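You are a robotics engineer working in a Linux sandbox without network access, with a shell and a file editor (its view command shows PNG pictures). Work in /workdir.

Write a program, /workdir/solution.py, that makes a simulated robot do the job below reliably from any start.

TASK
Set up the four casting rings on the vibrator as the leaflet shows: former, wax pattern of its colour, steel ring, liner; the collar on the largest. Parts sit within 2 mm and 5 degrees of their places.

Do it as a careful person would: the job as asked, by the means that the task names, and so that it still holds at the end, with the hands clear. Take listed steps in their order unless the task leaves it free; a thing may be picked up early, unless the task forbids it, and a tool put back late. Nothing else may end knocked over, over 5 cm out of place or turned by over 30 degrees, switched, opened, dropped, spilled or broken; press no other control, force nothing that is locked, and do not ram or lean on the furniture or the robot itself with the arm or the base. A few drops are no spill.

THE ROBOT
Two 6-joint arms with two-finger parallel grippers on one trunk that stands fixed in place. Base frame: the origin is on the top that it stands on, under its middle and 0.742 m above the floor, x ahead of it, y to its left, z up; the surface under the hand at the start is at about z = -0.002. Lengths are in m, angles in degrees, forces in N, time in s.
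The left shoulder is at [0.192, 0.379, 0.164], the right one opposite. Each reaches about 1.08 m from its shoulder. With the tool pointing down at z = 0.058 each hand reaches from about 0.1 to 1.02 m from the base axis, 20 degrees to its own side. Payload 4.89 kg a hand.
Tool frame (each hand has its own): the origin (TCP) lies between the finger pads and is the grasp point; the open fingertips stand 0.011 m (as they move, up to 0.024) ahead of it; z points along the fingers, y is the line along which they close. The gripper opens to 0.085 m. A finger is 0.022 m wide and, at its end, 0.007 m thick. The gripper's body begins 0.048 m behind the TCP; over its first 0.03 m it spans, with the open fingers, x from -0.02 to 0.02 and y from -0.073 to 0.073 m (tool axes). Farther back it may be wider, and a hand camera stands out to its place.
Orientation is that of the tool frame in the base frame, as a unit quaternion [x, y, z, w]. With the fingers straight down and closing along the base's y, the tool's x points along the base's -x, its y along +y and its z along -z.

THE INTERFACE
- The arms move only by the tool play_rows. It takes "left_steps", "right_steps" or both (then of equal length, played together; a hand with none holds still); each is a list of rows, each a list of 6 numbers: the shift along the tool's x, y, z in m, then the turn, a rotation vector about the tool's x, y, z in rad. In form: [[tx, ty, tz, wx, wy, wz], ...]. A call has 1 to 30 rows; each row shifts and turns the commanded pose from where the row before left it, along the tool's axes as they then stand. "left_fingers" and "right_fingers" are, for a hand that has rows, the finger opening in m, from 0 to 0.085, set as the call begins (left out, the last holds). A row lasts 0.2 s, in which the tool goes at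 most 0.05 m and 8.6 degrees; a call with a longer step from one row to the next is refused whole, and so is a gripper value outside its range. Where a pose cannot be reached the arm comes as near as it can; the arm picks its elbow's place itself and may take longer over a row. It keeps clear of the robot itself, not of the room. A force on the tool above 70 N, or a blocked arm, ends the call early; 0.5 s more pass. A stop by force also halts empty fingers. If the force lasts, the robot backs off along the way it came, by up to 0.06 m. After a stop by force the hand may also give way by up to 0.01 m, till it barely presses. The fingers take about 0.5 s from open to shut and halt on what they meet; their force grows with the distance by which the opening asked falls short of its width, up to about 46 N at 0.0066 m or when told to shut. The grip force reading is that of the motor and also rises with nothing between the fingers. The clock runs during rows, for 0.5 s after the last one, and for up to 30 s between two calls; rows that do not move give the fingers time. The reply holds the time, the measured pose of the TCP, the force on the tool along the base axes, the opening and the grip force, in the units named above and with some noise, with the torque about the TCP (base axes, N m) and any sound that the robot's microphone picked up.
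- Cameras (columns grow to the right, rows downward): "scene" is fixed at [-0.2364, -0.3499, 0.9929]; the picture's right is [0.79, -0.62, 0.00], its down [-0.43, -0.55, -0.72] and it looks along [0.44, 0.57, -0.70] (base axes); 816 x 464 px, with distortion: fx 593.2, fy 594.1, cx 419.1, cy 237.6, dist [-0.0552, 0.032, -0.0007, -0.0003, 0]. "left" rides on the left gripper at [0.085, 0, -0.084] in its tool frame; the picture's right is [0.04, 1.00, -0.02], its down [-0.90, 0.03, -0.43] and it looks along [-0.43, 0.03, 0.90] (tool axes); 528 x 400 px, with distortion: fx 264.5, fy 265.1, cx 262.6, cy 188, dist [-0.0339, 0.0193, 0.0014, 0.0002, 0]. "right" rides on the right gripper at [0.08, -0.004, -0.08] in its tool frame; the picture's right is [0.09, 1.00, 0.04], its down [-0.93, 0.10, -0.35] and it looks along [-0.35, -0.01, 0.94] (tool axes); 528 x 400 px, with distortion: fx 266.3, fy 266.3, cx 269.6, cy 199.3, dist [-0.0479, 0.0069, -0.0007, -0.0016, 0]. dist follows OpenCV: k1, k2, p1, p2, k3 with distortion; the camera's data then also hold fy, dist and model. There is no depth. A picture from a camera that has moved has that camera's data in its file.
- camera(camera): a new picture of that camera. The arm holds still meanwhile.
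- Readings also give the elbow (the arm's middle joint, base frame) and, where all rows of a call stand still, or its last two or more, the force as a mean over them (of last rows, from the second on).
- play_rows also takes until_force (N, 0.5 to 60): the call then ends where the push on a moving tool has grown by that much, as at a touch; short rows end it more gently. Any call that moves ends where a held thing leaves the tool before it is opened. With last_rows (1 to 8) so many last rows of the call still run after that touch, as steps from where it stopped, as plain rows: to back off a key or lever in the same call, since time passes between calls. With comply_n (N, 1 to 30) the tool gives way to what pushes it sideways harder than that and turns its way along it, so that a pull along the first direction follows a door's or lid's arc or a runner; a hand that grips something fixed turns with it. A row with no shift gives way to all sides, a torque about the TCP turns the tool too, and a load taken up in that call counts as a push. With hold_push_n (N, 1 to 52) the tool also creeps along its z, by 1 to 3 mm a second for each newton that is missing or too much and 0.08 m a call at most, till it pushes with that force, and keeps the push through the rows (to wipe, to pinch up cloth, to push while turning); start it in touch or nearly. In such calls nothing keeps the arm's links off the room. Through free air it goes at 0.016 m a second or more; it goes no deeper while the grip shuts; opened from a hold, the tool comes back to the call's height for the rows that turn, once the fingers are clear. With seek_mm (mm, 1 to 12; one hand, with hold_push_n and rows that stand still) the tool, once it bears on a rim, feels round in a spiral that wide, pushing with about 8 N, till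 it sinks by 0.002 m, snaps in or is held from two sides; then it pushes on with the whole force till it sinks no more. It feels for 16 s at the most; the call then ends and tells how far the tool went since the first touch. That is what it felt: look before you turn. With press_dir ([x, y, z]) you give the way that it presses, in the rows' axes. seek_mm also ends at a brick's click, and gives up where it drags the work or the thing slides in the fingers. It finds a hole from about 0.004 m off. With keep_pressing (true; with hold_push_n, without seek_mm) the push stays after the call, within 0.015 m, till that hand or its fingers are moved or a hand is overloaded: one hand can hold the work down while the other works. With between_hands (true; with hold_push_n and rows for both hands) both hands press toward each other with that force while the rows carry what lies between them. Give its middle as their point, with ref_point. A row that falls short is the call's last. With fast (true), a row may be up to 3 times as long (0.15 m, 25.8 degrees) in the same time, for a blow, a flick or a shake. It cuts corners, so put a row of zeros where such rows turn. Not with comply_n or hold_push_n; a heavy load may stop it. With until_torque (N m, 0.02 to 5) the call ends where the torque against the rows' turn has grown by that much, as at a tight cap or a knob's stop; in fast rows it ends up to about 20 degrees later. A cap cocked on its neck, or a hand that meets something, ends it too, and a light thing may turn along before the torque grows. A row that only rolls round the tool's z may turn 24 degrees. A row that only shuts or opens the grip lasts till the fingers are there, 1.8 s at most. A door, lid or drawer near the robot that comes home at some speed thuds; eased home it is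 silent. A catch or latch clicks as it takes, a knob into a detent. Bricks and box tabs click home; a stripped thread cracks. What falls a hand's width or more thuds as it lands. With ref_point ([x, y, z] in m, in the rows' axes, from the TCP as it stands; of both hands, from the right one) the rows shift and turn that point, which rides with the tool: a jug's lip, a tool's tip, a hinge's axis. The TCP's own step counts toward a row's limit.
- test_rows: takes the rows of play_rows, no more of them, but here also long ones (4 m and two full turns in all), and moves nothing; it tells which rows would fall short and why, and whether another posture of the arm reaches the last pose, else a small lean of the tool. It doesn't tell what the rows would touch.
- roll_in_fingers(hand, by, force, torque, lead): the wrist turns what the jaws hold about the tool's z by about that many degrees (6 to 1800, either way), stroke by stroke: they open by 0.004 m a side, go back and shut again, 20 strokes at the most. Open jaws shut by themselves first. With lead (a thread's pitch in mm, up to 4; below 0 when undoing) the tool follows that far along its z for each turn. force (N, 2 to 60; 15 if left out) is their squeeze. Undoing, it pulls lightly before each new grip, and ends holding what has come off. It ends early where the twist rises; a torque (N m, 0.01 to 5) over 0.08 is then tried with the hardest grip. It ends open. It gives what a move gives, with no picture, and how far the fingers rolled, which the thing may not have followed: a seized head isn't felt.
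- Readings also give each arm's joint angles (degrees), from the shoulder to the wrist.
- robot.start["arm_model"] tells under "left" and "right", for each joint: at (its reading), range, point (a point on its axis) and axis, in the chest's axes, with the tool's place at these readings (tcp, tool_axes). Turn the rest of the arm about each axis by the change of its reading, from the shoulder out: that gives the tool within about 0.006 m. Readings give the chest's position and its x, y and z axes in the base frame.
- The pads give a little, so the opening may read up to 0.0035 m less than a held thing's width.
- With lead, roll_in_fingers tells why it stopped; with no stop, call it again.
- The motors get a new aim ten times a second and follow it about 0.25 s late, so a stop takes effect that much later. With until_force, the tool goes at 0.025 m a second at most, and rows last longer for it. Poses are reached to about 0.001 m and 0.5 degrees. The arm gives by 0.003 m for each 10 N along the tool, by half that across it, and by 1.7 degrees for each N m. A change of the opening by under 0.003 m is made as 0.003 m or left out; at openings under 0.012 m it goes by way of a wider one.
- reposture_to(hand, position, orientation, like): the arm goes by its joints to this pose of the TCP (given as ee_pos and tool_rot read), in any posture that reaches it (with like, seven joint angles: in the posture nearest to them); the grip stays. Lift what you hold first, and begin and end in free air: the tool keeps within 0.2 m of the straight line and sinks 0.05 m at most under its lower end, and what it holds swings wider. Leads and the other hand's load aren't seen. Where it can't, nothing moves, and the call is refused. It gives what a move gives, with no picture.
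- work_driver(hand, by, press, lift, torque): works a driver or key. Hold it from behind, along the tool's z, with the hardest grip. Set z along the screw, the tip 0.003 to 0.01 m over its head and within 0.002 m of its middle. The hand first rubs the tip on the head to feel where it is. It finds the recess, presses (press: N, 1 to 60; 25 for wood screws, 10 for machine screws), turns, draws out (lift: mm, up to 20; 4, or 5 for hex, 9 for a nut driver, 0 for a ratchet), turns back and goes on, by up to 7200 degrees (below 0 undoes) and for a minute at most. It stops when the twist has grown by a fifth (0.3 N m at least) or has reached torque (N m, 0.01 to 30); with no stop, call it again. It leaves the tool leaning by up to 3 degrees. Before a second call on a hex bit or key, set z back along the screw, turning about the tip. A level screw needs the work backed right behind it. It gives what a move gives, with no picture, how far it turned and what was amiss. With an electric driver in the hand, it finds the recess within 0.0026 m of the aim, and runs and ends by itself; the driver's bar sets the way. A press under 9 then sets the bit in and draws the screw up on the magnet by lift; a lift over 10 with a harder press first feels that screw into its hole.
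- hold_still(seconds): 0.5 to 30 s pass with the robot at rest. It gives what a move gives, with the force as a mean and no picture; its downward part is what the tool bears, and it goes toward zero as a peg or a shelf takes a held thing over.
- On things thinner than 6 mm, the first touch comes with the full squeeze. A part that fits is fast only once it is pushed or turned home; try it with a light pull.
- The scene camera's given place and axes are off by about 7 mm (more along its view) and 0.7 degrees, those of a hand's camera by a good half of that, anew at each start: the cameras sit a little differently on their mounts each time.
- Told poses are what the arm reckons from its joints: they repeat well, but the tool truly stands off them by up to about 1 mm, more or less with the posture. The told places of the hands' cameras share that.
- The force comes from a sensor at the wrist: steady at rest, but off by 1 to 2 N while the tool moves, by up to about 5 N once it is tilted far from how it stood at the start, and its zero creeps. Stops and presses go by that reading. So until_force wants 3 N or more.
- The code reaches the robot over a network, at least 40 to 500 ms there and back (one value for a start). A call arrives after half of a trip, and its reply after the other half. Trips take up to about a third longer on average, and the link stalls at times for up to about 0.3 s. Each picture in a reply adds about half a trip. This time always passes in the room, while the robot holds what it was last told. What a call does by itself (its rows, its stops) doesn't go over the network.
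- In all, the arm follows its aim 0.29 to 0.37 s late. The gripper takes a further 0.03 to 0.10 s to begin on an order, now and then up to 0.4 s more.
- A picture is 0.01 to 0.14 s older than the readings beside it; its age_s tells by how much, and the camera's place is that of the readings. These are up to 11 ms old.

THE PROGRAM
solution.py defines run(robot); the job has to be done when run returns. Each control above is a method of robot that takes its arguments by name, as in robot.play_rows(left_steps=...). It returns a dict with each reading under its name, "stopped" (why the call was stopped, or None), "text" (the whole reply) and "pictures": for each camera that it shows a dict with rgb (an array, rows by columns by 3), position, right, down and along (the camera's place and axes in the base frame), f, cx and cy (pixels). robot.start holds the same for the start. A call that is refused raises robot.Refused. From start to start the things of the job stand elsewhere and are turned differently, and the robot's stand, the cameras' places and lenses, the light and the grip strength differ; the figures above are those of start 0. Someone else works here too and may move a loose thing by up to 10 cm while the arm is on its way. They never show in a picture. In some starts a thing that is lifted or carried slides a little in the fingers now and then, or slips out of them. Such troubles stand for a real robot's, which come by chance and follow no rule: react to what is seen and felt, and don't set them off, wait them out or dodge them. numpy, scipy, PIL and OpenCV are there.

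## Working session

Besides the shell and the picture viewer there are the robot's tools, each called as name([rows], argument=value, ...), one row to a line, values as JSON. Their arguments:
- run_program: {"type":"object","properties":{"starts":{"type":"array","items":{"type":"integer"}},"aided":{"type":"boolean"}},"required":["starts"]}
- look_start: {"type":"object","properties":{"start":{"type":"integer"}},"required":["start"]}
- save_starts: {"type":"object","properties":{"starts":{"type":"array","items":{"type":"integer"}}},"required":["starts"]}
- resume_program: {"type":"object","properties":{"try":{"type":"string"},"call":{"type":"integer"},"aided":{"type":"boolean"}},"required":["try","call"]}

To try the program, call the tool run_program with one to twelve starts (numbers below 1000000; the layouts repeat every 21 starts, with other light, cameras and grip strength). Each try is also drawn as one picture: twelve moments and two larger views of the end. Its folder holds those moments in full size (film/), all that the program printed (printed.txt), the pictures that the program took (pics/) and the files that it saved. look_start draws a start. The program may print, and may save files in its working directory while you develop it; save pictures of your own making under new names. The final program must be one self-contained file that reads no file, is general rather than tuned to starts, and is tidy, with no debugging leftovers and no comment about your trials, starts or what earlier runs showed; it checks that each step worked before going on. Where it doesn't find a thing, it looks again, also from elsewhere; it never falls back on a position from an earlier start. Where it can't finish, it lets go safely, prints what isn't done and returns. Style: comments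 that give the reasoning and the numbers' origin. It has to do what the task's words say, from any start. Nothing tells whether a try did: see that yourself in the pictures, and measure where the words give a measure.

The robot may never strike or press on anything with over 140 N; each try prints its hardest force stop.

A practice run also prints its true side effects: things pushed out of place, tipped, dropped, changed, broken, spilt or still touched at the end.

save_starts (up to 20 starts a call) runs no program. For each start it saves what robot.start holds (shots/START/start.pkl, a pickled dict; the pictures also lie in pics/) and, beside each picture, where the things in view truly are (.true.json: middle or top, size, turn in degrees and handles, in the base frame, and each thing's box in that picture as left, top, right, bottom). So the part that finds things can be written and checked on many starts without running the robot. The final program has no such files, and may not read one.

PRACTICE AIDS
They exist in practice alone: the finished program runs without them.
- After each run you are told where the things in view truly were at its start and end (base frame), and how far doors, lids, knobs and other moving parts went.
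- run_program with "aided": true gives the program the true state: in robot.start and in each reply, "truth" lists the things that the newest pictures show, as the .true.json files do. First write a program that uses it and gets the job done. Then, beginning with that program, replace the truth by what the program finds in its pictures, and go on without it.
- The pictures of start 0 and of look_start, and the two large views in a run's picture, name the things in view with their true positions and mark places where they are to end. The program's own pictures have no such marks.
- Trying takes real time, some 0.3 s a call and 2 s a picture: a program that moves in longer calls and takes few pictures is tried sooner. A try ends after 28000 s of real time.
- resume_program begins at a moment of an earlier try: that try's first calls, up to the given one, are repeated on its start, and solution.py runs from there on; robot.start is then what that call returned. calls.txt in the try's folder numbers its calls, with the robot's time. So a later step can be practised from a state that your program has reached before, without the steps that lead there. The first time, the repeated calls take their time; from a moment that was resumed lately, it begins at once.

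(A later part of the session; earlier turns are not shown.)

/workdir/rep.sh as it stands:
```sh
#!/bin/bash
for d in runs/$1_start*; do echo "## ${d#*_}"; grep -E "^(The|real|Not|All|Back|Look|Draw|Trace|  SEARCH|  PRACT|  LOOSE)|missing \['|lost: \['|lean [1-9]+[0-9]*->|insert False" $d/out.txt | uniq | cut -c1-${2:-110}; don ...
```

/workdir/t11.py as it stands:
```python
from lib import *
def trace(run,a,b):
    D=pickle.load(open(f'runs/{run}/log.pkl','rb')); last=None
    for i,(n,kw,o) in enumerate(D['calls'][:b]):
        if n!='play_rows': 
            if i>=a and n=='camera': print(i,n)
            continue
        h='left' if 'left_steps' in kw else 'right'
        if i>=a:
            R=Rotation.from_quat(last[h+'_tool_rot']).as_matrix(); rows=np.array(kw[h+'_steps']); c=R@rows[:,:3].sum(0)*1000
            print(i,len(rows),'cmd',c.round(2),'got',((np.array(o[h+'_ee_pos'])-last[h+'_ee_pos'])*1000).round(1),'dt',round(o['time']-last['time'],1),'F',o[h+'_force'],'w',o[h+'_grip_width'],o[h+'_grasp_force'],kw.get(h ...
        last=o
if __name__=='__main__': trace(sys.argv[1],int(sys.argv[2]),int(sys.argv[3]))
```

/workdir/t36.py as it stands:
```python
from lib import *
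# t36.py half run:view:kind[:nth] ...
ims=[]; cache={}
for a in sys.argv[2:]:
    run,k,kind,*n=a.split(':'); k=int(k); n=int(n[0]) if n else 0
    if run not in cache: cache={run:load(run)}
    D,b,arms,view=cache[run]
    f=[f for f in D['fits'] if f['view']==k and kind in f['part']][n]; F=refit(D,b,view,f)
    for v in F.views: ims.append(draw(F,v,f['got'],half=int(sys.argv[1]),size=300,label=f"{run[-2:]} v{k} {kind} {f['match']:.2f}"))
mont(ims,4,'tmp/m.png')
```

run_program(starts=[28,30,33,35,36,38,39,40,41,45,47,52])

```text
start 28: the program ran to its end; ended at 1132 s after 713 calls; force stops 0; side effects: none; picture: runs/020_start28/film.png
truly, at the start (base frame, m): red rubber former middle [0.482, 0.408, 0.009], turned -93.0 degrees; red wax pattern middle [0.333, 0.565, 0.027], turned -94.0 degrees; large casting ring middle [0.477, 0.219, 0.026], turned -104.0 degrees; large ring liner middle [0.306, 0.161, 0.025], turned -114.0 degrees; blue rubber former middle [0.205, 0.455, 0.009], turned -114.0 degrees; blue wax pattern middle [0.412, 0.559, 0.027], turned -94.0 degrees; medium casting ring middle [0.223, 0.35, 0.025], turned -87.0 degrees; medium ring liner middle [0.36, 0.227, 0.023], turned -77.0 degrees; green rubber former middle [0.437, 0.488, 0.009], turned -108.0 degrees; green wax pattern middle [0.294, 0.568, 0.027], turned -94.0 degrees; small casting ring middle [0.238, 0.251, 0.023], turned -98.0 degrees; small ring liner middle [0.463, 0.156, 0.022], turned -107.0 degrees; yellow rubber former middle [0.352, 0.503, 0.009], turned -112.0 degrees; yellow wax pattern middle [0.373, 0.563, 0.027], turned -94.0 degrees; mini casting ring middle [0.468, 0.307, 0.022], turned -88.0 degrees; mini ring liner middle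 [0.235, 0.151, 0.02], turned -78.0 degrees
truly, at the end (base frame, m):

start 30: the program ran to its end; ended at 1181 s after 818 calls; force stops 0; side effects: none; picture: runs/020_start30/film.png
truly, at the start (base frame, m): red rubber former middle [0.442, 0.473, 0.005], turned -98.0 degrees; red wax pattern middle [0.366, 0.549, 0.023], turned -98.0 degrees; large casting ring middle [0.492, 0.236, 0.023], turned -95.0 degrees; large ring liner middle [0.334, 0.141, 0.021], turned -93.0 degrees; blue rubber former middle [0.222, 0.503, 0.005], turned -82.0 degrees; blue wax pattern middle [0.447, 0.536, 0.023], turned -98.0 degrees; medium casting ring middle [0.336, 0.22, 0.021], turned -98.0 degrees; medium ring liner middle [0.406, 0.138, 0.02], turned -78.0 degrees; green rubber former middle [0.518, 0.428, 0.005], turned -70.0 degrees; green wax pattern middle [0.325, 0.555, 0.023], turned -98.0 degrees; small casting ring middle [0.229, 0.287, 0.02], turned -119.0 degrees; small ring liner middle [0.477, 0.098, 0.018], turned -105.0 degrees; yellow rubber former middle [0.238, 0.422, 0.005], turned -64.0 degrees; yellow wax pattern middle [0.406, 0.544, 0.023], turned -98.0 degrees; mini casting ring middle [0.419, 0.212, 0.018], turned -88.0 degrees; mini ring liner middle [0.21, 0.194, 0.017], turned -133.0 degrees
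truly, at the end (base frame, m): red rubber former middle [0.415, 0.384, 0.064], turned -98.0 degrees; red wax pattern middle [0.415, 0.384, 0.082], turned -98.0 degrees; large casting ring middle [0.415, 0.383, 0.088], turned -94.0 degrees; large ring liner middle [0.415, 0.383, 0.087], turned -93.0 degrees; blue rubber former middle [0.404, 0.299, 0.064], turned -83.0 degrees; blue wax pattern middle [0.404, 0.297, 0.082], turned -98.0 degrees; medium casting ring middle [0.404, 0.299, 0.087], turned -100.0 degrees; medium ring liner middle [0.405, 0.299, 0.085], turned -78.0 degrees; green rubber former middle [0.334, 0.395, 0.064], turned -70.0 degrees; green wax pattern middle [0.335, 0.396, 0.082], turned -97.0 degrees; small casting ring middle [0.335, 0.395, 0.085], turned -118.0 degrees; small ring liner middle [0.335, 0.395, 0.084], turned -105.0 degrees; yellow rubber former middle [0.322, 0.31, 0.064], turned -65.0 degrees; yellow wax pattern middle [0.322, 0.31, 0.082], turned -98.0 degrees; mini casting ring middle [0.323, 0.31, 0.084], turned -86.0 degrees; mini ring liner middle [0.323, 0.31, 0.082], turned -132.0 degrees

start 33: the program ran to its end; ended at 1176 s after 763 calls; force stops 0; side effects: none; picture: runs/020_start33/film.png
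truly, at the start (base frame, m): red rubber former middle [0.397, 0.49, 0.007], turned -93.0 degrees; red wax pattern middle [0.317, 0.56, 0.024], turned -93.0 degrees; large casting ring middle [0.477, 0.253, 0.023], turned -95.0 degrees; large ring liner middle [0.228, 0.226, 0.022], turned -67.0 degrees; blue rubber former middle [0.214, 0.464, 0.007], turned -130.0 degrees; blue wax pattern middle [0.393, 0.554, 0.024], turned -93.0 degrees; medium casting ring middle [0.302, 0.237, 0.022], turned -104.0 degrees; medium ring liner middle [0.359, 0.149, 0.02], turned -75.0 degrees; green rubber former middle [0.474, 0.472, 0.007], turned -88.0 degrees; green wax pattern middle [0.279, 0.562, 0.024], turned -93.0 degrees; small casting ring middle [0.162, 0.327, 0.02], turned -78.0 degrees; small ring liner middle [0.424, 0.136, 0.019], turned -78.0 degrees; yellow rubber former middle [0.312, 0.502, 0.007], turned -80.0 degrees; yellow wax pattern middle [0.355, 0.557, 0.024], turned -93.0 degrees; mini casting ring middle [0.443, 0.327, 0.019], turned -108.0 degrees; mini ring liner middle [0.163, 0.222, 0.018], turned -112.0 degrees
truly, at the end (base frame, m): red rubber former middle [0.375, 0.397, 0.062], turned -93.0 degrees; red wax pattern middle [0.375, 0.397, 0.078], turned -93.0 degrees; large casting ring middle [0.375, 0.397, 0.084], turned -93.0 degrees; large ring liner middle [0.374, 0.397, 0.083], turned -67.0 degrees; blue rubber former middle [0.37, 0.316, 0.062], turned -161.0 degrees; blue wax pattern middle [0.37, 0.315, 0.078], turned -93.0 degrees; medium casting ring middle [0.37, 0.316, 0.083], turned -103.0 degrees; medium ring liner middle [0.37, 0.316, 0.081], turned -75.0 degrees; green rubber former middle [0.299, 0.4, 0.062],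 turned -88.0 degrees; green wax pattern middle [0.299, 0.4, 0.078], turned -92.0 degrees; small casting ring middle [0.299, 0.4, 0.081], turned -77.0 degrees; small ring liner middle [0.299, 0.401, 0.08], turned -77.0 degrees; yellow rubber former middle [0.294, 0.321, 0.062], turned -79.0 degrees; yellow wax pattern middle [0.294, 0.321, 0.078], turned -93.0 degrees; mini casting ring middle [0.295, 0.321, 0.08], turned -109.0 degrees; mini ring liner middle [0.294, 0.321, 0.079], turned -112.0 degrees

start 35: the program ran to its end; ended at 1082 s after 738 calls; force stops 0; side effects: none; picture: runs/020_start35/film.png
truly, at the start (base frame, m): red rubber former middle [0.44, 0.464, 0.0], turned -95.0 degrees; red wax pattern middle [0.373, 0.545, 0.018], turned -98.0 degrees; large casting ring middle [0.516, 0.306, 0.017], turned -120.0 degrees; large ring liner middle [0.339, 0.137, 0.016], turned -108.0 degrees; blue rubber former middle [0.292, 0.495, 0.0], turned -96.0 degrees; blue wax pattern middle [0.45, 0.533, 0.018], turned -98.0 degrees; medium casting ring middle [0.33, 0.209, 0.016], turned -100.0 degrees; medium ring liner middle [0.425, 0.142, 0.014], turned -109.0 degrees; green rubber former middle [0.527, 0.447, 0.0], turned -92.0 degrees; green wax pattern middle [0.335, 0.551, 0.018], turned -98.0 degrees; small casting ring middle [0.18, 0.277, 0.014], turned -80.0 degrees; small ring liner middle [0.464, 0.067, 0.013], turned -114.0 degrees; yellow rubber former middle [0.356, 0.466, 0.0], turned -98.0 degrees; yellow wax pattern middle [0.412, 0.54, 0.018], turned -98.0 degrees; mini casting ring middle [0.472, 0.222, 0.013], turned -85.0 degrees; mini ring liner middle [0.193, 0.213, 0.011], turned -115.0 degrees
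truly, at the end (base frame, m): red rubber former middle [0.419, 0.378, 0.056], turned -96.0 degrees; red wax pattern middle [0.419, 0.378, 0.073], turned -98.0 degrees; large casting ring middle [0.419, 0.378, 0.079], turned -119.0 degrees; large ring liner middle [0.419, 0.378, 0.078], turned -109.0 degrees; blue rubber former middle [0.408, 0.298, 0.056], turned -98.0 degrees; blue wax pattern middle [0.407, 0.296, 0.073], turned -98.0 degrees; medium casting ring middle [0.407, 0.298, 0.078], turned -101.0 degrees; medium ring liner middle [0.407, 0.298, 0.076], turned -109.0 degrees; green rubber former middle [0.343, 0.389, 0.056], turned -91.0 degrees; green wax pattern middle [0.343, 0.389, 0.073], turned -97.0 degrees; small casting ring middle [0.343, 0.389, 0.076], turned -80.0 degrees; small ring liner middle [0.343, 0.389, 0.075], turned -112.0 degrees; yellow rubber former middle [0.331, 0.309, 0.056], turned -98.0 degrees; yellow wax pattern middle [0.33, 0.309, 0.073], turned -98.0 degrees; mini casting ring middle [0.331, 0.309, 0.075], turned -85.0 degrees; mini ring liner middle [0.331, 0.309, 0.073], turned -113.0 degrees

start 36: the program ran to its end; ended at 1280 s after 751 calls; force stops 0; side effects: none; picture: runs/020_start36/film.png
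truly, at the start (base frame, m): red rubber former middle [0.404, 0.478, 0.001], turned -95.0 degrees; large casting ring middle [0.475, 0.325, 0.018], turned -76.0 degrees; large ring liner middle [0.253, 0.226, 0.017], turned -106.0 degrees; blue wax pattern middle [0.415, 0.537, 0.019], turned -97.0 degrees; medium casting ring middle [0.32, 0.219, 0.017], turned -95.0 degrees; medium ring liner middle [0.396, 0.107, 0.015], turned -135.0 degrees; green rubber former middle [0.504, 0.42, 0.001], turned -127.0 degrees; small casting ring middle [0.207, 0.306, 0.015], turned -125.0 degrees; small ring liner middle [0.473, 0.206, 0.014], turned -88.0 degrees; yellow rubber former middle [0.192, 0.43, 0.001], turned -90.0 degrees; yellow wax pattern middle [0.376, 0.544, 0.019], turned -97.0 degrees; mini casting ring middle [0.396, 0.204, 0.014], turned -74.0 degrees; mini ring liner middle [0.157, 0.17, 0.012], turned -59.0 degrees; orange overflow collar middle [0.515, 0.507, 0.002], turned 163.0 degrees; casting ring leaflet middle [0.636, 0.244, 0.116], turned -94.0 degrees; gold crown middle [0.356, 0.061, -0.005], turned -97.0 degrees
truly, at the end (base frame, m): red rubber former middle [0.386, 0.383, 0.059], turned -96.0 degrees; red wax pattern middle [0.386, 0.383, 0.076], turned -101.0 degrees; large casting ring middle [0.386, 0.383, 0.083], turned -77.0 degrees; large ring liner middle [0.386, 0.383, 0.081], turned -105.0 degrees; blue rubber former middle [0.376, 0.299, 0.059], turned -88.0 degrees; blue wax pattern middle [0.376, 0.298, 0.076], turned -97.0 degrees; medium casting ring middle [0.377, 0.299, 0.081], turned -94.0 degrees; medium ring liner middle [0.376, 0.299, 0.08], turned -134.0 degrees; green rubber former middle [0.307, 0.394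, 0.059], turned -127.0 degrees; green wax pattern middle [0.307, 0.394, 0.076], turned -96.0 degrees; small casting ring middle [0.307, 0.394, 0.08], turned -125.0 degrees; small ring liner middle [0.308, 0.394, 0.078], turned -88.0 degrees; yellow rubber former middle [0.296, 0.31, 0.059], turned -90.0 degrees; yellow wax pattern middle [0.295, 0.31, 0.076], turned -97.0 degrees; mini casting ring middle [0.296, 0.31, 0.078], turned -75.0 degrees; mini ring liner middle [0.296, 0.309, 0.077], turned -60.0 degrees

start 38: the program ran to its end; ended at 1300 s after 815 calls; force stops 0; side effects: none; picture: runs/020_start38/film.png
truly, at the start (base frame, m): red rubber former middle [0.373, 0.497, 0.002], turned -84.0 degrees; red wax pattern middle [0.302, 0.572, 0.02], turned -92.0 degrees; large casting ring middle [0.467, 0.293, 0.019], turned -58.0 degrees; large ring liner middle [0.312, 0.17, 0.018], turned -94.0 degrees; blue rubber former middle [0.183, 0.477, 0.002], turned -79.0 degrees; blue wax pattern middle [0.379, 0.568, 0.02], turned -92.0 degrees; medium casting ring middle [0.323, 0.243, 0.018], turned -97.0 degrees; medium ring liner middle [0.411, 0.169, 0.016], turned -106.0 degrees; green rubber former middle [0.446, 0.453, 0.002], turned -95.0 degrees; green wax pattern middle [0.264, 0.573, 0.02], turned -92.0 degrees; small casting ring middle [0.193, 0.292, 0.016], turned -111.0 degrees; small ring liner middle [0.47, 0.193, 0.015], turned -105.0 degrees; yellow rubber former middle [0.302, 0.512, 0.002], turned -95.0 degrees; yellow wax pattern middle [0.34, 0.571, 0.02], turned -92.0 degrees; mini casting ring middle [0.462, 0.367, 0.015], turned -67.0 degrees; mini ring liner middle [0.169, 0.235, 0.013], turned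 -115.0 degrees
truly, at the end (base frame, m): red rubber former middle [0.366, 0.41, 0.058], turned -84.0 degrees; red wax pattern middle [0.366, 0.41, 0.074], turned -92.0 degrees; large casting ring middle [0.366, 0.411, 0.08], turned -58.0 degrees; large ring liner middle [0.367, 0.411, 0.079], turned -94.0 degrees; blue rubber former middle [0.363, 0.33, 0.058], turned -78.0 degrees; blue wax pattern middle [0.363, 0.328, 0.074], turned -91.0 degrees; medium casting ring middle [0.363, 0.33, 0.079], turned -98.0 degrees; medium ring liner middle [0.363, 0.33, 0.078], turned -106.0 degrees; green rubber former middle [0.288, 0.413, 0.058], turned -95.0 degrees; green wax pattern middle [0.288, 0.413, 0.074], turned -92.0 degrees; small casting ring middle [0.289, 0.413, 0.078], turned -110.0 degrees; small ring liner middle [0.289, 0.413, 0.076], turned -105.0 degrees; yellow rubber former middle [0.287, 0.332, 0.058], turned -95.0 degrees; yellow wax pattern middle [0.287, 0.332, 0.074], turned -91.0 degrees; mini casting ring middle [0.287, 0.332, 0.076], turned -68.0 degrees; mini ring liner middle [0.287, 0.332, 0.075], turned -115.0 degrees

start 39: the program ran to its end; ended at 1231 s after 818 calls; force stops 0; side effects: none; picture: runs/020_start39/film.png
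truly, at the start (base frame, m): red rubber former middle [0.416, 0.491, 0.005], turned -94.0 degrees; red wax pattern middle [0.348, 0.556, 0.022], turned -96.0 degrees; large casting ring middle [0.491, 0.228, 0.021], turned -79.0 degrees; large ring liner middle [0.221, 0.243, 0.02], turned -83.0 degrees; blue rubber former middle [0.232, 0.437, 0.005], turned -77.0 degrees; blue wax pattern middle [0.423, 0.547, 0.022], turned -96.0 degrees; medium casting ring middle [0.347, 0.229, 0.02], turned -81.0 degrees; medium ring liner middle [0.408, 0.113, 0.019], turned -70.0 degrees; green rubber former middle [0.502, 0.411, 0.005], turned -94.0 degrees; green wax pattern middle [0.31, 0.561, 0.022], turned -96.0 degrees; small casting ring middle [0.214, 0.311, 0.019], turned -105.0 degrees; small ring liner middle [0.485, 0.14, 0.017], turned -133.0 degrees; yellow rubber former middle [0.266, 0.507, 0.005], turned -67.0 degrees; yellow wax pattern middle [0.385, 0.552, 0.022], turned -96.0 degrees; mini casting ring middle [0.417, 0.201, 0.017], turned -121.0 degrees; mini ring liner middle [0.174, 0.183, 0.016], turned -119.0 degrees
truly, at the end (base frame, m): red rubber former middle [0.396, 0.389, 0.059], turned -96.0 degrees; red wax pattern middle [0.396, 0.389, 0.076], turned -96.0 degrees; large casting ring middle [0.396, 0.39, 0.082], turned -81.0 degrees; large ring liner middle [0.396, 0.39, 0.08], turned -84.0 degrees; blue rubber former middle [0.388, 0.311, 0.059], turned -80.0 degrees; blue wax pattern middle [0.387, 0.31, 0.075], turned -97.0 degrees; medium casting ring middle [0.388, 0.311, 0.08], turned -81.0 degrees; medium ring liner middle [0.388, 0.311, 0.079], turned -68.0 degrees; green rubber former middle [0.322, 0.398, 0.059], turned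 -96.0 degrees; green wax pattern middle [0.321, 0.398, 0.075], turned -96.0 degrees; small casting ring middle [0.322, 0.398, 0.079], turned -106.0 degrees; small ring liner middle [0.322, 0.398, 0.077], turned -132.0 degrees; yellow rubber former middle [0.312, 0.319, 0.059], turned -67.0 degrees; yellow wax pattern middle [0.312, 0.319, 0.075], turned -96.0 degrees; mini casting ring middle [0.312, 0.32, 0.077], turned -121.0 degrees; mini ring liner middle [0.312, 0.32, 0.076], turned -119.0 degrees

start 40: the program ran to its end; ended at 1330 s after 929 calls; force stops 0; side effects: none; picture: runs/020_start40/film.png
truly, at the start (base frame, m): red rubber former middle [0.409, 0.506, 0.009], turned -95.0 degrees; red wax pattern middle [0.331, 0.577, 0.026], turned -95.0 degrees; large casting ring middle [0.495, 0.311, 0.026], turned -84.0 degrees; large ring liner middle [0.31, 0.167, 0.024], turned -84.0 degrees; blue rubber former middle [0.197, 0.403, 0.009], turned -68.0 degrees; blue wax pattern middle [0.408, 0.569, 0.026], turned -95.0 degrees; medium casting ring middle [0.304, 0.255, 0.024], turned -113.0 degrees; medium ring liner middle [0.383, 0.172, 0.023], turned -127.0 degrees; green rubber former middle [0.48, 0.472, 0.009], turned -104.0 degrees; green wax pattern middle [0.292, 0.581, 0.026], turned -95.0 degrees; small casting ring middle [0.211, 0.24, 0.023], turned -117.0 degrees; small ring liner middle [0.472, 0.119, 0.022], turned -97.0 degrees; yellow rubber former middle [0.253, 0.533, 0.009], turned -101.0 degrees; yellow wax pattern middle [0.369, 0.574, 0.026], turned -95.0 degrees; mini casting ring middle [0.468, 0.241, 0.022], turned -79.0 degrees; mini ring liner middle [0.185, 0.169, 0.02], turned -108.0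 degrees
truly, at the end (base frame, m): red rubber former middle [0.386, 0.413, 0.065], turned -94.0 degrees; red wax pattern middle [0.386, 0.413, 0.081], turned -96.0 degrees; large casting ring middle [0.386, 0.413, 0.088], turned -82.0 degrees; large ring liner middle [0.387, 0.413, 0.086], turned -83.0 degrees; blue rubber former middle [0.379, 0.332, 0.065], turned -67.0 degrees; blue wax pattern middle [0.378, 0.33, 0.081], turned -95.0 degrees; medium casting ring middle [0.379, 0.332, 0.086], turned -114.0 degrees; medium ring liner middle [0.379, 0.332, 0.085], turned -128.0 degrees; green rubber former middle [0.309, 0.419, 0.065], turned -105.0 degrees; green wax pattern middle [0.309, 0.419, 0.081], turned -94.0 degrees; small casting ring middle [0.309, 0.419, 0.085], turned -119.0 degrees; small ring liner middle [0.309, 0.419, 0.083], turned -97.0 degrees; yellow rubber former middle [0.302, 0.339, 0.065], turned -101.0 degrees; yellow wax pattern middle [0.303, 0.339, 0.081], turned -95.0 degrees; mini casting ring middle [0.303, 0.339, 0.083], turned -78.0 degrees; mini ring liner middle [0.303, 0.339, 0.082], turned -107.0 degrees

start 41: the program ran to its end; ended at 1084 s after 738 calls; force stops 0; side effects: none; picture: runs/020_start41/film.png
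truly, at the start (base frame, m): red rubber former middle [0.445, 0.457, 0.005], turned -95.0 degrees; red wax pattern middle [0.381, 0.532, 0.023], turned -98.0 degrees; large casting ring middle [0.519, 0.228, 0.022], turned -94.0 degrees; large ring liner middle [0.347, 0.125, 0.021], turned -104.0 degrees; blue rubber former middle [0.262, 0.44, 0.005], turned -93.0 degrees; blue wax pattern middle [0.461, 0.519, 0.023], turned -98.0 degrees; medium casting ring middle [0.255, 0.352, 0.021], turned -104.0 degrees; medium ring liner middle [0.428, 0.116, 0.019], turned -83.0 degrees; green rubber former middle [0.532, 0.403, 0.005], turned -78.0 degrees; green wax pattern middle [0.34, 0.538, 0.023], turned -98.0 degrees; small casting ring middle [0.183, 0.297, 0.019], turned -95.0 degrees; small ring liner middle [0.504, 0.111, 0.018], turned -118.0 degrees; yellow rubber former middle [0.353, 0.462, 0.005], turned -86.0 degrees; yellow wax pattern middle [0.421, 0.526, 0.023], turned -98.0 degrees; mini casting ring middle [0.381, 0.189, 0.018], turned -120.0 degrees; mini ring liner middle [0.189, 0.143, 0.016], turned -102.0 degrees
truly, at the end (base frame, m): red rubber former middle [0.429, 0.367, 0.064], turned -95.0 degrees; red wax pattern middle [0.429, 0.367, 0.081], turned -98.0 degrees; large casting ring middle [0.429, 0.367, 0.088], turned -93.0 degrees; large ring liner middle [0.429, 0.366, 0.086], turned -105.0 degrees; blue rubber former middle [0.417, 0.282, 0.064], turned -95.0 degrees; blue wax pattern middle [0.416, 0.28, 0.081], turned -99.0 degrees; medium casting ring middle [0.417, 0.281, 0.086], turned -106.0 degrees; medium ring liner middle [0.417, 0.282, 0.085], turned -84.0 degrees; green rubber former middle [0.348, 0.378,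 0.064], turned -80.0 degrees; green wax pattern middle [0.349, 0.378, 0.081], turned -99.0 degrees; small casting ring middle [0.349, 0.377, 0.085], turned -95.0 degrees; small ring liner middle [0.349, 0.377, 0.083], turned -116.0 degrees; yellow rubber former middle [0.336, 0.294, 0.064], turned -85.0 degrees; yellow wax pattern middle [0.336, 0.294, 0.081], turned -98.0 degrees; mini casting ring middle [0.336, 0.294, 0.083], turned -121.0 degrees; mini ring liner middle [0.336, 0.294, 0.082], turned -103.0 degrees

start 45: the program ran to its end; ended at 1312 s after 779 calls; force stops 0; side effects: none; picture: runs/020_start45/film.png
truly, at the start (base frame, m): red rubber former middle [0.408, 0.465, 0.005], turned -96.0 degrees; red wax pattern middle [0.33, 0.538, 0.023], turned -96.0 degrees; large casting ring middle [0.479, 0.249, 0.022], turned -89.0 degrees; large ring liner middle [0.305, 0.127, 0.021], turned -101.0 degrees; blue rubber former middle [0.223, 0.465, 0.005], turned -106.0 degrees; blue wax pattern middle [0.411, 0.528, 0.023], turned -96.0 degrees; medium casting ring middle [0.307, 0.206, 0.021], turned -94.0 degrees; medium ring liner middle [0.395, 0.094, 0.019], turned -76.0 degrees; green rubber former middle [0.504, 0.445, 0.005], turned -97.0 degrees; green wax pattern middle [0.289, 0.542, 0.023], turned -96.0 degrees; small casting ring middle [0.185, 0.346, 0.019], turned -114.0 degrees; small ring liner middle [0.455, 0.178, 0.018], turned -100.0 degrees; yellow rubber former middle [0.299, 0.466, 0.005], turned -85.0 degrees; yellow wax pattern middle [0.37, 0.534, 0.023], turned -96.0 degrees; mini casting ring middle [0.372, 0.205, 0.018], turned -76.0 degrees; mini ring liner middle [0.176, 0.253, 0.016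], turned -76.0 degrees
truly, at the end (base frame, m): red rubber former middle [0.385, 0.374, 0.064], turned -96.0 degrees; red wax pattern middle [0.385, 0.374, 0.081], turned -96.0 degrees; large casting ring middle [0.385, 0.374, 0.088], turned -88.0 degrees; large ring liner middle [0.385, 0.374, 0.086], turned -102.0 degrees; blue rubber former middle [0.376, 0.289, 0.064], turned -106.0 degrees; blue wax pattern middle [0.376, 0.288, 0.081], turned -96.0 degrees; medium casting ring middle [0.376, 0.29, 0.086], turned -95.0 degrees; medium ring liner middle [0.376, 0.289, 0.085], turned -76.0 degrees; green rubber former middle [0.304, 0.382, 0.064], turned -97.0 degrees; green wax pattern middle [0.305, 0.383, 0.081], turned -97.0 degrees; small casting ring middle [0.305, 0.383, 0.085], turned -115.0 degrees; small ring liner middle [0.305, 0.382, 0.083], turned -93.0 degrees; yellow rubber former middle [0.295, 0.297, 0.064], turned -83.0 degrees; yellow wax pattern middle [0.295, 0.297, 0.081], turned -95.0 degrees; mini casting ring middle [0.295, 0.297, 0.083], turned -76.0 degrees; mini ring liner middle [0.295, 0.297, 0.082], turned -76.0 degrees

start 47: the program ran to its end; ended at 1150 s after 907 calls; force stops 0; side effects: none; picture: runs/020_start47/film.png
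truly, at the start (base frame, m): red rubber former middle [0.401, 0.376, 0.002], turned -97.0 degrees; red wax pattern middle [0.324, 0.451, 0.021], turned -97.0 degrees; large casting ring middle [0.456, 0.129, 0.02], turned -113.0 degrees; large ring liner middle [0.294, 0.054, 0.019], turned -91.0 degrees; blue rubber former middle [0.172, 0.386, 0.002], turned -105.0 degrees; blue wax pattern middle [0.405, 0.439, 0.021], turned -97.0 degrees; medium casting ring middle [0.3, 0.122, 0.019], turned -102.0 degrees; medium ring liner middle [0.368, 0.022, 0.017], turned -79.0 degrees; green rubber former middle [0.494, 0.359, 0.002], turned -93.0 degrees; green wax pattern middle [0.283, 0.456, 0.021], turned -97.0 degrees; small casting ring middle [0.136, 0.216, 0.017], turned -121.0 degrees; small ring liner middle [0.45, 0.059, 0.016], turned -84.0 degrees; yellow rubber former middle [0.257, 0.383, 0.002], turned -85.0 degrees; yellow wax pattern middle [0.365, 0.446, 0.021], turned -97.0 degrees; mini casting ring middle [0.444, 0.219, 0.016], turned -86.0 degrees; mini ring liner middle [0.176, 0.141, 0.014], turned -61.0 degrees
truly, at the end (base frame, m): red rubber former middle [0.376, 0.287, 0.062], turned -96.0 degrees; red wax pattern middle [0.377, 0.287, 0.079], turned -97.0 degrees; large casting ring middle [0.377, 0.287, 0.086], turned -113.0 degrees; large ring liner middle [0.376, 0.287, 0.084], turned -90.0 degrees; blue rubber former middle [0.366, 0.201, 0.062], turned -131.0 degrees; blue wax pattern middle [0.366, 0.199, 0.079], turned -97.0 degrees; medium casting ring middle [0.367, 0.201, 0.084], turned -102.0 degrees; medium ring liner middle [0.367, 0.201, 0.083], turned -80.0 degrees; green rubber former middle [0.295, 0.296, 0.062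], turned -93.0 degrees; green wax pattern middle [0.295, 0.296, 0.079], turned -95.0 degrees; small casting ring middle [0.295, 0.296, 0.083], turned -121.0 degrees; small ring liner middle [0.295, 0.295, 0.081], turned -83.0 degrees; yellow rubber former middle [0.284, 0.211, 0.062], turned -83.0 degrees; yellow wax pattern middle [0.284, 0.211, 0.079], turned -97.0 degrees; mini casting ring middle [0.285, 0.21, 0.081], turned -86.0 degrees; mini ring liner middle [0.284, 0.21, 0.08], turned -63.0 degrees

start 52: the program ran to its end; ended at 1193 s after 809 calls; force stops 0; side effects: none; picture: runs/020_start52/film.png
truly, at the start (base frame, m): red rubber former middle [0.512, 0.394, 0.006], turned -73.0 degrees; red wax pattern middle [0.365, 0.551, 0.023], turned -98.0 degrees; large casting ring middle [0.487, 0.25, 0.022], turned -89.0 degrees; large ring liner middle [0.338, 0.132, 0.021], turned -105.0 degrees; blue rubber former middle [0.225, 0.496, 0.006], turned -119.0 degrees; blue wax pattern middle [0.438, 0.54, 0.023], turned -98.0 degrees; medium casting ring middle [0.347, 0.23, 0.021], turned -126.0 degrees; medium ring liner middle [0.424, 0.16, 0.019], turned -87.0 degrees; green rubber former middle [0.518, 0.465, 0.006], turned -98.0 degrees; green wax pattern middle [0.328, 0.556, 0.023], turned -98.0 degrees; small casting ring middle [0.188, 0.252, 0.019], turned -87.0 degrees; small ring liner middle [0.499, 0.137, 0.018], turned -135.0 degrees; yellow rubber former middle [0.228, 0.39, 0.006], turned -66.0 degrees; yellow wax pattern middle [0.401, 0.547, 0.023], turned -98.0 degrees; mini casting ring middle [0.473, 0.331, 0.018], turned -119.0 degrees; mini ring liner middle [0.177, 0.163, 0.017], turned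 -62.0 degrees
truly, at the end (base frame, m): red rubber former middle [0.409, 0.384, 0.06], turned -73.0 degrees; red wax pattern middle [0.409, 0.384, 0.076], turned -97.0 degrees; large casting ring middle [0.409, 0.383, 0.082], turned 14.0 degrees; large ring liner middle [0.409, 0.383, 0.08], turned -103.0 degrees; blue rubber former middle [0.398, 0.306, 0.06], turned -116.0 degrees; blue wax pattern middle [0.398, 0.305, 0.076], turned -97.0 degrees; medium casting ring middle [0.399, 0.306, 0.08], turned -126.0 degrees; medium ring liner middle [0.399, 0.306, 0.079], turned -88.0 degrees; green rubber former middle [0.335, 0.393, 0.06], turned -97.0 degrees; green wax pattern middle [0.336, 0.393, 0.076], turned -96.0 degrees; small casting ring middle [0.336, 0.393, 0.079], turned -91.0 degrees; small ring liner middle [0.335, 0.393, 0.077], turned -137.0 degrees; yellow rubber former middle [0.325, 0.316, 0.06], turned -68.0 degrees; yellow wax pattern middle [0.325, 0.315, 0.076], turned -98.0 degrees; mini casting ring middle [0.325, 0.316, 0.077], turned -119.0 degrees; mini ring liner middle [0.325, 0.315, 0.076], turned -63.0 degrees
```

```bash
cd /workdir; bash rep.sh 020; for d in runs/020_*; do echo -n "${d#*start} "; grep "see .* collar" $d/out.txt | tail -1| cut -c1-80; done; grep -c test_rows runs/020_*/out.txt | tr '\n' ' '
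```

```text
## start28
The small green former: it slipped out of the fingers.
  SEARCH#0 small green former True placed False [440. 488.  11.] 178  cpu 4
The small green former: neither hand can get at it.
Not in place: small green former, small green pattern, small steel ring, small white liner.
real 1421 cpu 235 calls 713 views 126
## start30
The mini yellow former: it is not where it was seen.
  LOOSE
  SEARCH#0 mini yellow former True placed False [208. 377.   3.] 0  cpu 4
All four casting rings are set up.
real 1474 cpu 166 calls 818 views 141
## start33
All four casting rings are set up.
real 1463 cpu 154 calls 763 views 126
## start35
All four casting rings are set up.
real 1369 cpu 149 calls 738 views 126
## start36
All four casting rings are set up.
real 1558 cpu 161 calls 751 views 126
## start38
The medium blue former: it is not where it was seen.
  LOOSE
  SEARCH#0 medium blue former True placed False [240. 491.  -0.] 0  cpu 5
All four casting rings are set up.
real 1543 cpu 157 calls 815 views 141
## start39
The medium white liner: it is not where it was seen.
  LOOSE
  SEARCH#0 medium white liner True placed False [340. 134.  18.] 0  cpu 6
All four casting rings are set up.
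real 1630 cpu 168 calls 818 views 142
## start40
  insert False #0 height 8.6 mouth 8.8 stops [('row 4 ', 0.1405)]
  insert False #1 height 8.7 mouth 8.8 stops [('row 4 ', 0.1406)]
  insert False #2 height 8.5 mouth 8.8 stops [('row 4 ', 0.1404)]
  insert False #3 height 8.2 mouth 8.8 stops [('row 4 ', 0.1401)]
  insert False #4 height 9.1 mouth 8.8 stops [('row 4 ', 0.141)]
  insert False #5 height 8.6 mouth 8.8 stops [('row 4 ', 0.1405)]
  insert False #6 height 8.5 mouth 8.8 stops [('row 4 ', 0.1404)]
  insert False #7 height 8.3 mouth 8.8 stops [('row 4 ', 0.1402)]
The large steel ring: it does not go in.
  SEARCH#0 large red pattern True placed False [385. 412.  82.] 0  cpu 13
  REVIEW lost: ['large red pattern']
  SEARCH#1 large steel ring True placed False [495. 310.  26.] 0  cpu 6
All four casting rings are set up.
real 1607 cpu 173 calls 929 views 157
## start41
All four casting rings are set up.
real 1367 cpu 141 calls 738 views 126
## start45
  insert False #0 height 5.8 mouth 5.0 stops [('row 4 ', 0.087)]
All four casting rings are set up.
real 1509 cpu 155 calls 779 views 127
## start47
All four casting rings are set up.
real 1435 cpu 159 calls 907 views 126
## start52
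The large steel ring: it slipped out of the fingers.
  SEARCH#0 large steel ring True placed False [523. 277.  21.] 90  cpu 7
== large steel ring left w 46.1 tilt 55 pinch 0 lean 90->0 yaw -143->-113 call 567 t 816.9
All four casting rings are set up.
real 1585 cpu 172 calls 809 views 138
28   see  v125 collar m 0.95 [-0.1 -0.1  0.3][-0.4  0.1  0. ]
30   see  v140 collar m 0.93 [0.2 0.1 0.4][-0.3  0.3 -0. ]
33   see  v125 collar m 0.92 [-0.7  0.2  0.6][-0.4  0.1  0. ]
35   see  v125 collar m 0.93 [-0.1 -0.3  0.6][-0.   0.1 -0. ]
36   see  v125 collar m 0.95 [-0.6  0.4  1.4][ 0.   0.2 -0. ]
38   see  v140 collar m 0.92 [-0.1  0.5  0.7][-0.3 -0.  -0. ]
39   see  v141 collar m 0.89 [ 0.4 -0.2  0.4][-0.2  0.3  0. ]
40   see  v156 collar m 0.98 [-0.3 -0.4  0.3][-0.2  0.4  0. ]
41   see  v125 collar m 0.89 [-0.  -0.1  0.3][-0.2 -0.1 -0. ]
45   see  v126 collar m 0.97 [-0.2  0.5  0.6][-0.1 -0.   0. ]
47   see  v125 collar m 0.98 [ 0.8 -0.2  0.7][-0.  -0.1  0. ]
52   see  v137 collar m 0.94 [ 0.2 -0.2  0.6][-0.2  0.   0. ]
runs/020_start28/out.txt:4 runs/020_start30/out.txt:0 runs/020_start33/out.txt:10 runs/020_start35/out.txt:0 runs/020_start36/out.txt:0 runs/020_start38/out.txt:0 runs/020_start39/out.txt:0 runs/020_start40/out.txt:0 runs/020_start41/out.txt:0 runs/020_start45/out.txt:9 runs/020_start47/out.txt:135 runs/020_start52/out.txt:0 
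```

View /workdir/runs/020_start28/film.png

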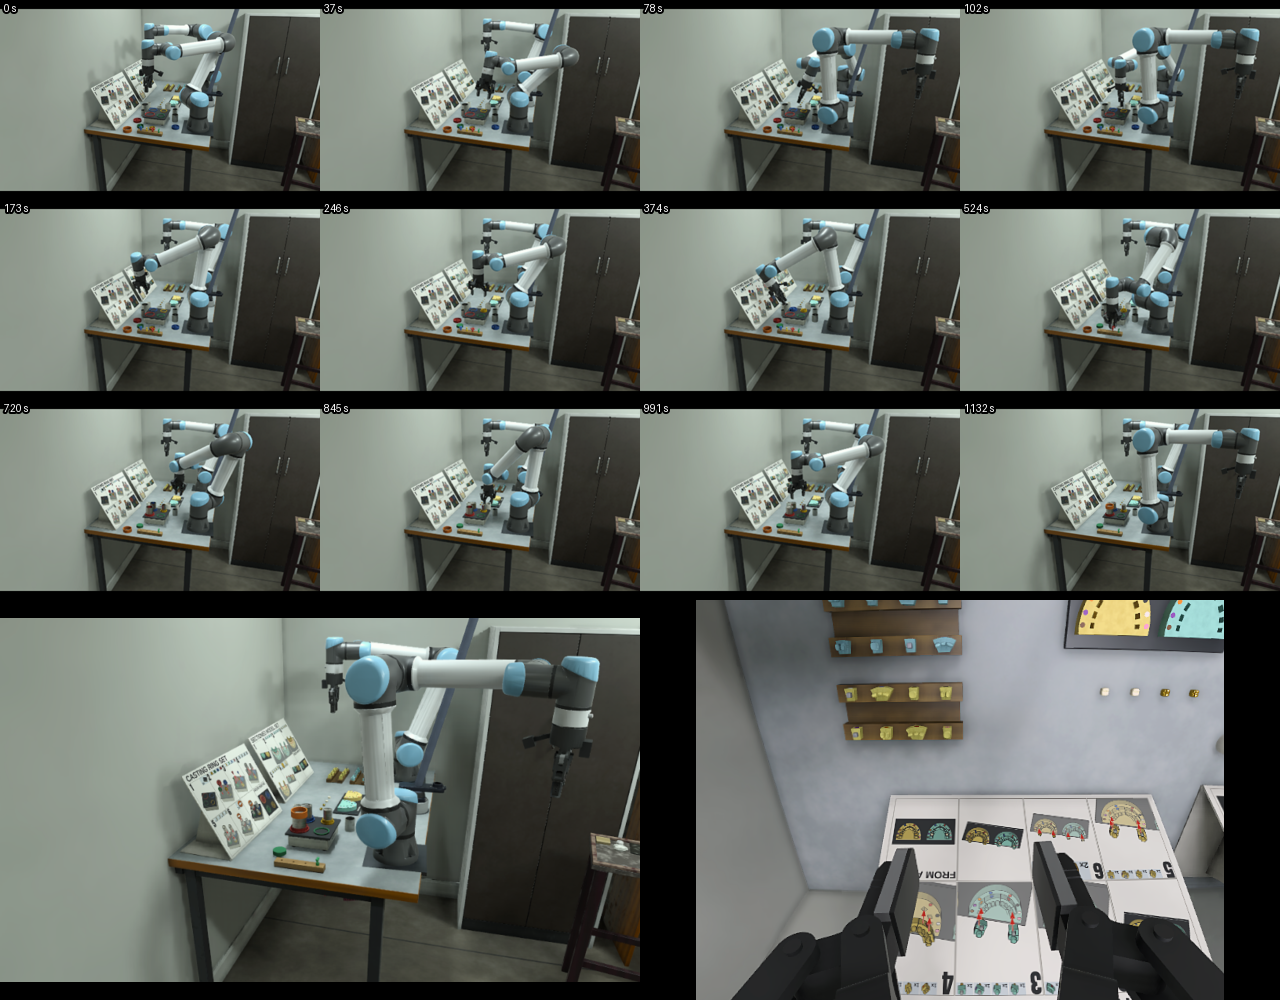

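```bash
cd /workdir && sed -n '/== small green former/,/== medium blue former/p' runs/020_start28/out.txt | cut -c1-170; echo; sed -n '/== large red pattern/,+10p;/== large steel ring/,+22p' runs/020_start40/out.txt | cut -c1-110 | head -70
```

```text
== small green former left w 44.9 tilt 0 pinch 0 lean 0->0 yaw -109->-109 call 134 t 217.1
  see  v28 former m 0.85 [-0.6  0.   0. ][0. 0. 0.]
  see  v29 former m 0.93 [-0.1 -0.1  0. ][0. 0. 0.]
  see  v29 former m 0.89 [0. 0. 0.][0. 0. 0.]
  close under 6.00 read -4.2 F 16.4
  held v30 former m 0.08 [-0.1  0.2 -0. ][ 0.2 -0.  -0. ]
  held v30 former m 0.94 [ 0.   0.3 -5.3][ 0.1 -0.6 -0.3]
  held v31 former m 0.93 [-0.6 -0.4 -0.1][-0.   0.2  0.1]
  held v32 former m 0.00 [ 0. -0.  0.][-0.  0.  0.]
  held v32 former m 0.00 [ 0. -0.  0.][-0.  0.  0.]
  held v32 former m 0.00 [ 0. -0.  0.][-0.  0.  0.]
The small green former: it slipped out of the fingers.
  see  v35 former m 0.92 [-0.3 -0.6 -0.2][-0.1  0.4  0. ]
  REVIEW lost: []
  measure#0 v41 m 0.71 [440. 488.  11.] lean 178
  SEARCH#0 small green former True placed False [440. 488.  11.] 178  cpu 4
The small green former: neither hand can get at it.
  test_rows: right hand would fall short: row 24, 25, 26 (row 24: the arm would meet the robot's body; short by 0.003 m and 0.0 degrees; another posture of the arm reache
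  test_rows: right hand would fall short: row 23, 24, 25, 26, 27 (row 23: the arm would meet the robot's body; short by 0.021 m and 0.0 degrees; no clear posture reaches 
  test_rows: right hand would fall short: row 24, 25, 26 (row 24: the arm would meet the robot's body; short by 0.003 m and 0.0 degrees; another posture of the arm reache
  test_rows: right hand would fall short: row 24, 25, 26 (row 24: the arm would meet the robot's body; short by 0.003 m and 0.0 degrees; another posture of the arm reache
== medium blue former left w 51.2 tilt 34 pinch -7 lean 0->0 yaw 11->11 call 211 t 325.9

== large red pattern left w 20.0 tilt 0 pinch 0 lean 0->0 yaw 40->40 call 364 t 514.0
  see  v64 pattern m 0.72 [ 0.3  0.2 -0. ][0.  0.  0.1]
  see  v65 pattern m 0.73 [ 0.2 -0.1  0. ][0.  0.  0.2]
  see  v65 pattern m 0.72 [-0.1  0.   0. ][0. 0. 0.]
  close under 0.20 read 0.0 F 2.0
  held v66 pattern m 0.72 [ 0.   0.2 -0. ][0.1 0.1 0. ]
  held v66 pattern m 0.74 [ 0.   0.1 -0. ][0.2 0.3 0. ]
  held v66 pattern m 0.79 [ 1.1  0.1 -1.2][0.2 0.9 0.7]
  see  v66 former m 0.93 [ 0.1  0.4 -0. ][0. 0. 0.]
  held v67 pattern m 0.51 [ 0.1 -0.4  0. ][-0.3  0.1 -0.2]
  held v67 pattern m 0.56 [ 0.  -0.4  0.1][-0.3  0.8 -0.3]
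== large steel ring left w 48.0 tilt 0 pinch 0 lean 0->0 yaw 25->25 call 502 t 694.2
  see  v88 ring m 0.94 [0.2 0.2 0. ][0. 0. 0.]
  see  v89 ring m 0.94 [ 0. -0.  0.][0. 0. 0.]
  see  v89 ring m 0.93 [-0. -0.  0.][0. 0. 0.]
  close under 2.50 read -0.0 F 16.8
  held v90 ring m 0.18 [-0.  -0.1 -0. ][ 0. -0. -0.]
  held v90 ring m 0.88 [ -0.   -0.  -15.4][ 0.  -0.1 -0. ]
  see  v90 former m 0.63 [-2.8  0.2 -0. ][0. 0. 0.]
  insert False #0 height 8.6 mouth 8.8 stops [('row 4 ', 0.1405)]
  held v91 ring m 0.88 [-0.1  0.4 -0. ][0.  0.6 0. ]
  see  v91 former m 0.49 [ 0.4 -0.7 -0. ][0. 0. 0.]
  insert False #1 height 8.7 mouth 8.8 stops [('row 4 ', 0.1406)]
  held v92 ring m 0.86 [-0.  -0.3 -0. ][-0.   1.2  0. ]
  see  v92 former m 0.45 [-0.2 -0.3 -0. ][0. 0. 0.]
  insert False #2 height 8.5 mouth 8.8 stops [('row 4 ', 0.1404)]
  held v93 ring m 0.89 [-0.2  0.1 -0. ][-0.   0.7  0. ]
  see  v93 former m 0.48 [-0.1 -0.1 -0. ][0. 0. 0.]
  insert False #3 height 8.2 mouth 8.8 stops [('row 4 ', 0.1401)]
  held v94 ring m 0.89 [0.3 0.2 0. ][-0.1  0.9  0. ]
  see  v94 former m 0.50 [ 0.   0.1 -0. ][0. 0. 0.]
  insert False #4 height 9.1 mouth 8.8 stops [('row 4 ', 0.141)]
  held v95 ring m 0.92 [ 0.1  0.  -0. ][-0.1  0.7  0. ]
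  see  v95 former m 0.52 [ 0. -0. -0.][0. 0. 0.]
== large red pattern left w 20.0 tilt 0 pinch 0 lean 0->0 yaw 139->130 call 636 t 892.7
  see  v107 pattern m 0.75 [-0.3  0.2  0. ][0.  0.  0.4]
  see  v108 pattern m 0.72 [ 0.2 -0.3  0. ][ 0.   0.  -0.1]
  see  v108 pattern m 0.71 [-0.1  0.2  0. ][ 0.   0.  -0.2]
  close under 0.20 read 0.5 F 2.6
  held v109 pattern m 0.70 [0.2 0.4 0. ][-1.   0.   0.4]
  held v109 pattern m 0.67 [0.  0.4 0.4][-1.1 -0.1  0.3]
  held v109 pattern m 0.71 [ 0.6  0.4 -0.4][-1.3  0.1  0.9]
  see  v109 former m 0.94 [ 3.4  1.4 -0. ][0. 0. 0.]
  held v110 pattern m 0.73 [-0.1 -0.1 -0. ][-0.5  0.1  0.1]
  held v110 pattern m 0.76 [-0.  -0.  -0.1][-0.7  0.4  0.1]
== large steel ring left w 48.0 tilt 0 pinch 0 lean 0->0 yaw -35->-35 call 695 t 971.1
  see  v119 ring m 0.95 [-0.1 -0.   0. ][0. 0. 0.]
  see  v120 ring m 0.87 [ 0.3 -0.2  0. ][0. 0. 0.]
  see  v120 ring m 0.82 [-0.2  0.1  0. ][0. 0. 0.]
  close under 2.50 read 0.5 F 17.2
  held v121 ring m 0.94 [-0.5  0.1 -0. ][-0.1  0.   0. ]
  see  v121 former m 0.94 [ 0.3  0.1 -0. ][0. 0. 0.]
  held v122 ring m 0.93 [ 0.2 -0.4  0. ][0.1 0.2 0. ]
  insert True #0 height 0.2 mouth 8.8 stops []
  see  v124 ring m 0.91 [-0.  -0.2  0.6][0.1 0.4 0. ]
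== mini white liner left w 25.6 tilt 0 pinch 0 lean 0->0 yaw -50->-50 call 729 t 1016.1
  see  v125 liner m 0.95 [ 0.3 -0.2  0. ][0. 0. 0.]
  see  v126 liner m 0.91 [0.2 0.3 0. ][0. 0. 0.]
  see  v126 liner m 0.79 [-0.1 -0.2  0. ][0. 0. 0.]
  close under 2.00 read -0.3 F 16.4
  held v127 liner m 0.96 [-0.1 -0.   0. ][-0.1  0.5 -0. ]
  see  v127 ring m 0.88 [ 0.2 -0.3 -0. ][0. 0. 0.]
  insert True #0 height 15.5 mouth 43.2 stops []
  see  v129 ring m 0.44 [ 0.2 -0.2 -0. ][0. 0. 0.]
== small white liner left w 31.7 tilt 0 pinch 0 lean 0->0 yaw -50->-50 call 764 t 1068.3
  see  v130 liner m 0.98 [0. 0. 0.][0. 0. 0.]
  see  v131 liner m 0.96 [0.1 0.4 0. ][0. 0. 0.]
  see  v131 liner m 0.86 [-0.1 -0.2  0. ][0. 0. 0.]
```

```bash
cd /workdir && export OMP_NUM_THREADS=1 && python3 t11.py 020_start28 147 170 | cut -c1-190; python3 t11.py 020_start40 517 524 | cut -c1-190; python3 t36.py 90 020_start40:90:former 020_start40:91:former 020_start40:121:former 020_start28:30:former 020_start28:31:former 020_start28:32:former 020_start40:129:ring
```

```text
147 camera
148 6 cmd [ 0.  0. 15.] got [ 0.2 -0.2  1.9] dt 1.0 F [0.1, 0.4, -0.8] w 0.0403 13.2 None row 2 (left hand): the held thing left 
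149 1 cmd [-0. -0.  0.] got [0.1 0.1 0.1] dt 0.9 F [-0.3, -0.1, -0.9] w 0.0407 13.0 None 
150 camera
151 6 cmd [-0.  0. 15.] got [ 0.   0.1 14.9] dt 2.2 F [-0.1, 0.1, -0.6] w 0.0407 13.5 None 
153 18 cmd [-148.46 -130.33   91.43] got [-46.9 -62.2  66.1] dt 2.3 F [0.4, 0.2, 0.0] w 0.0384 0.1 None row 9 (left hand): the held thing left 
154 1 cmd [0. 0. 0.] got [-0.2 -0.1  0. ] dt 1.0 F [-0.1, 0.3, 0.1] w 0.0384 0.0 None 
155 camera
156 3 cmd [0. 0. 0.] got [ 0.   0.  -0.1] dt 1.9 F [0.3, 0.0, 0.0] w 0.0536 0.1 0.0529 
157 8 cmd [ 0.02  0.1  35.  ] got [ 0.   0.  35.5] dt 2.3 F [-0.2, 0.2, -0.5] w 0.0536 0.7 None 
159 7 cmd [-54.11 -77.96  36.  ] got [-50.2 -80.5  37.5] dt 2.5 F [-0.1, 0.4, -0.7] w 0.0851 0.0 0.085 
160 1 cmd [-0. -0. -0.] got [ 0.1  0.  -0.1] dt 0.9 F [-0.1, 0.0, -0.8] w 0.0851 0.0 None 
161 camera
163 20 cmd [ 28.63 -12.48   0.04] got [30.2 20.9 -0.2] dt 5.1 F [-0.5, -0.4, -0.1] w 0.0851 0.1 0.085 
164 1 cmd [-0. -0. -0.] got [0. 0. 0.] dt 0.9 F [0.0, -0.3, 0.2] w 0.0851 0.1 None 
165 camera
167 20 cmd [-3.9  30.2   0.12] got [-32.7  16.2   0.3] dt 5.2 F [0.0, -0.4, 0.6] w 0.0851 0.0 0.085 
168 1 cmd [-0.  0.  0.] got [ 0.  -0.1  0. ] dt 0.9 F [0.1, -0.3, 0.3] w 0.0851 0.1 None 
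169 camera
517 camera
519 6 cmd [-18.4  -15.88  15.68] got [-19.4 -15.3  15.7] dt 2.6 F [0.8, -0.1, -0.7] w 0.048 15.0 None 
520 8 cmd [  0.5    0.02 -39.43] got [  0.2   0.2 -38.6] dt 2.3 F [0.5, 0.1, -0.7] w 0.048 15.6 None 
521 1 cmd [ 0.37 -0.22 -0.33] got [ 0.5 -1.1 -0.5] dt 0.9 F [0.7, 0.3, -0.6] w 0.048 15.9 None 
522 1 cmd [ 0.12  0.33 -0.08] got [ 0.8  0.6 -0.2] dt 1.0 F [0.3, 0.4, -0.9] w 0.048 16.1 None 
523 6 cmd [  0.01   0.03 -12.  ] got [-0.2 -0.1 -2.7] dt 1.4 F [0.6, -0.6, 0.9] w 0.048 15.8 None row 4 (left hand): the force on the too
```

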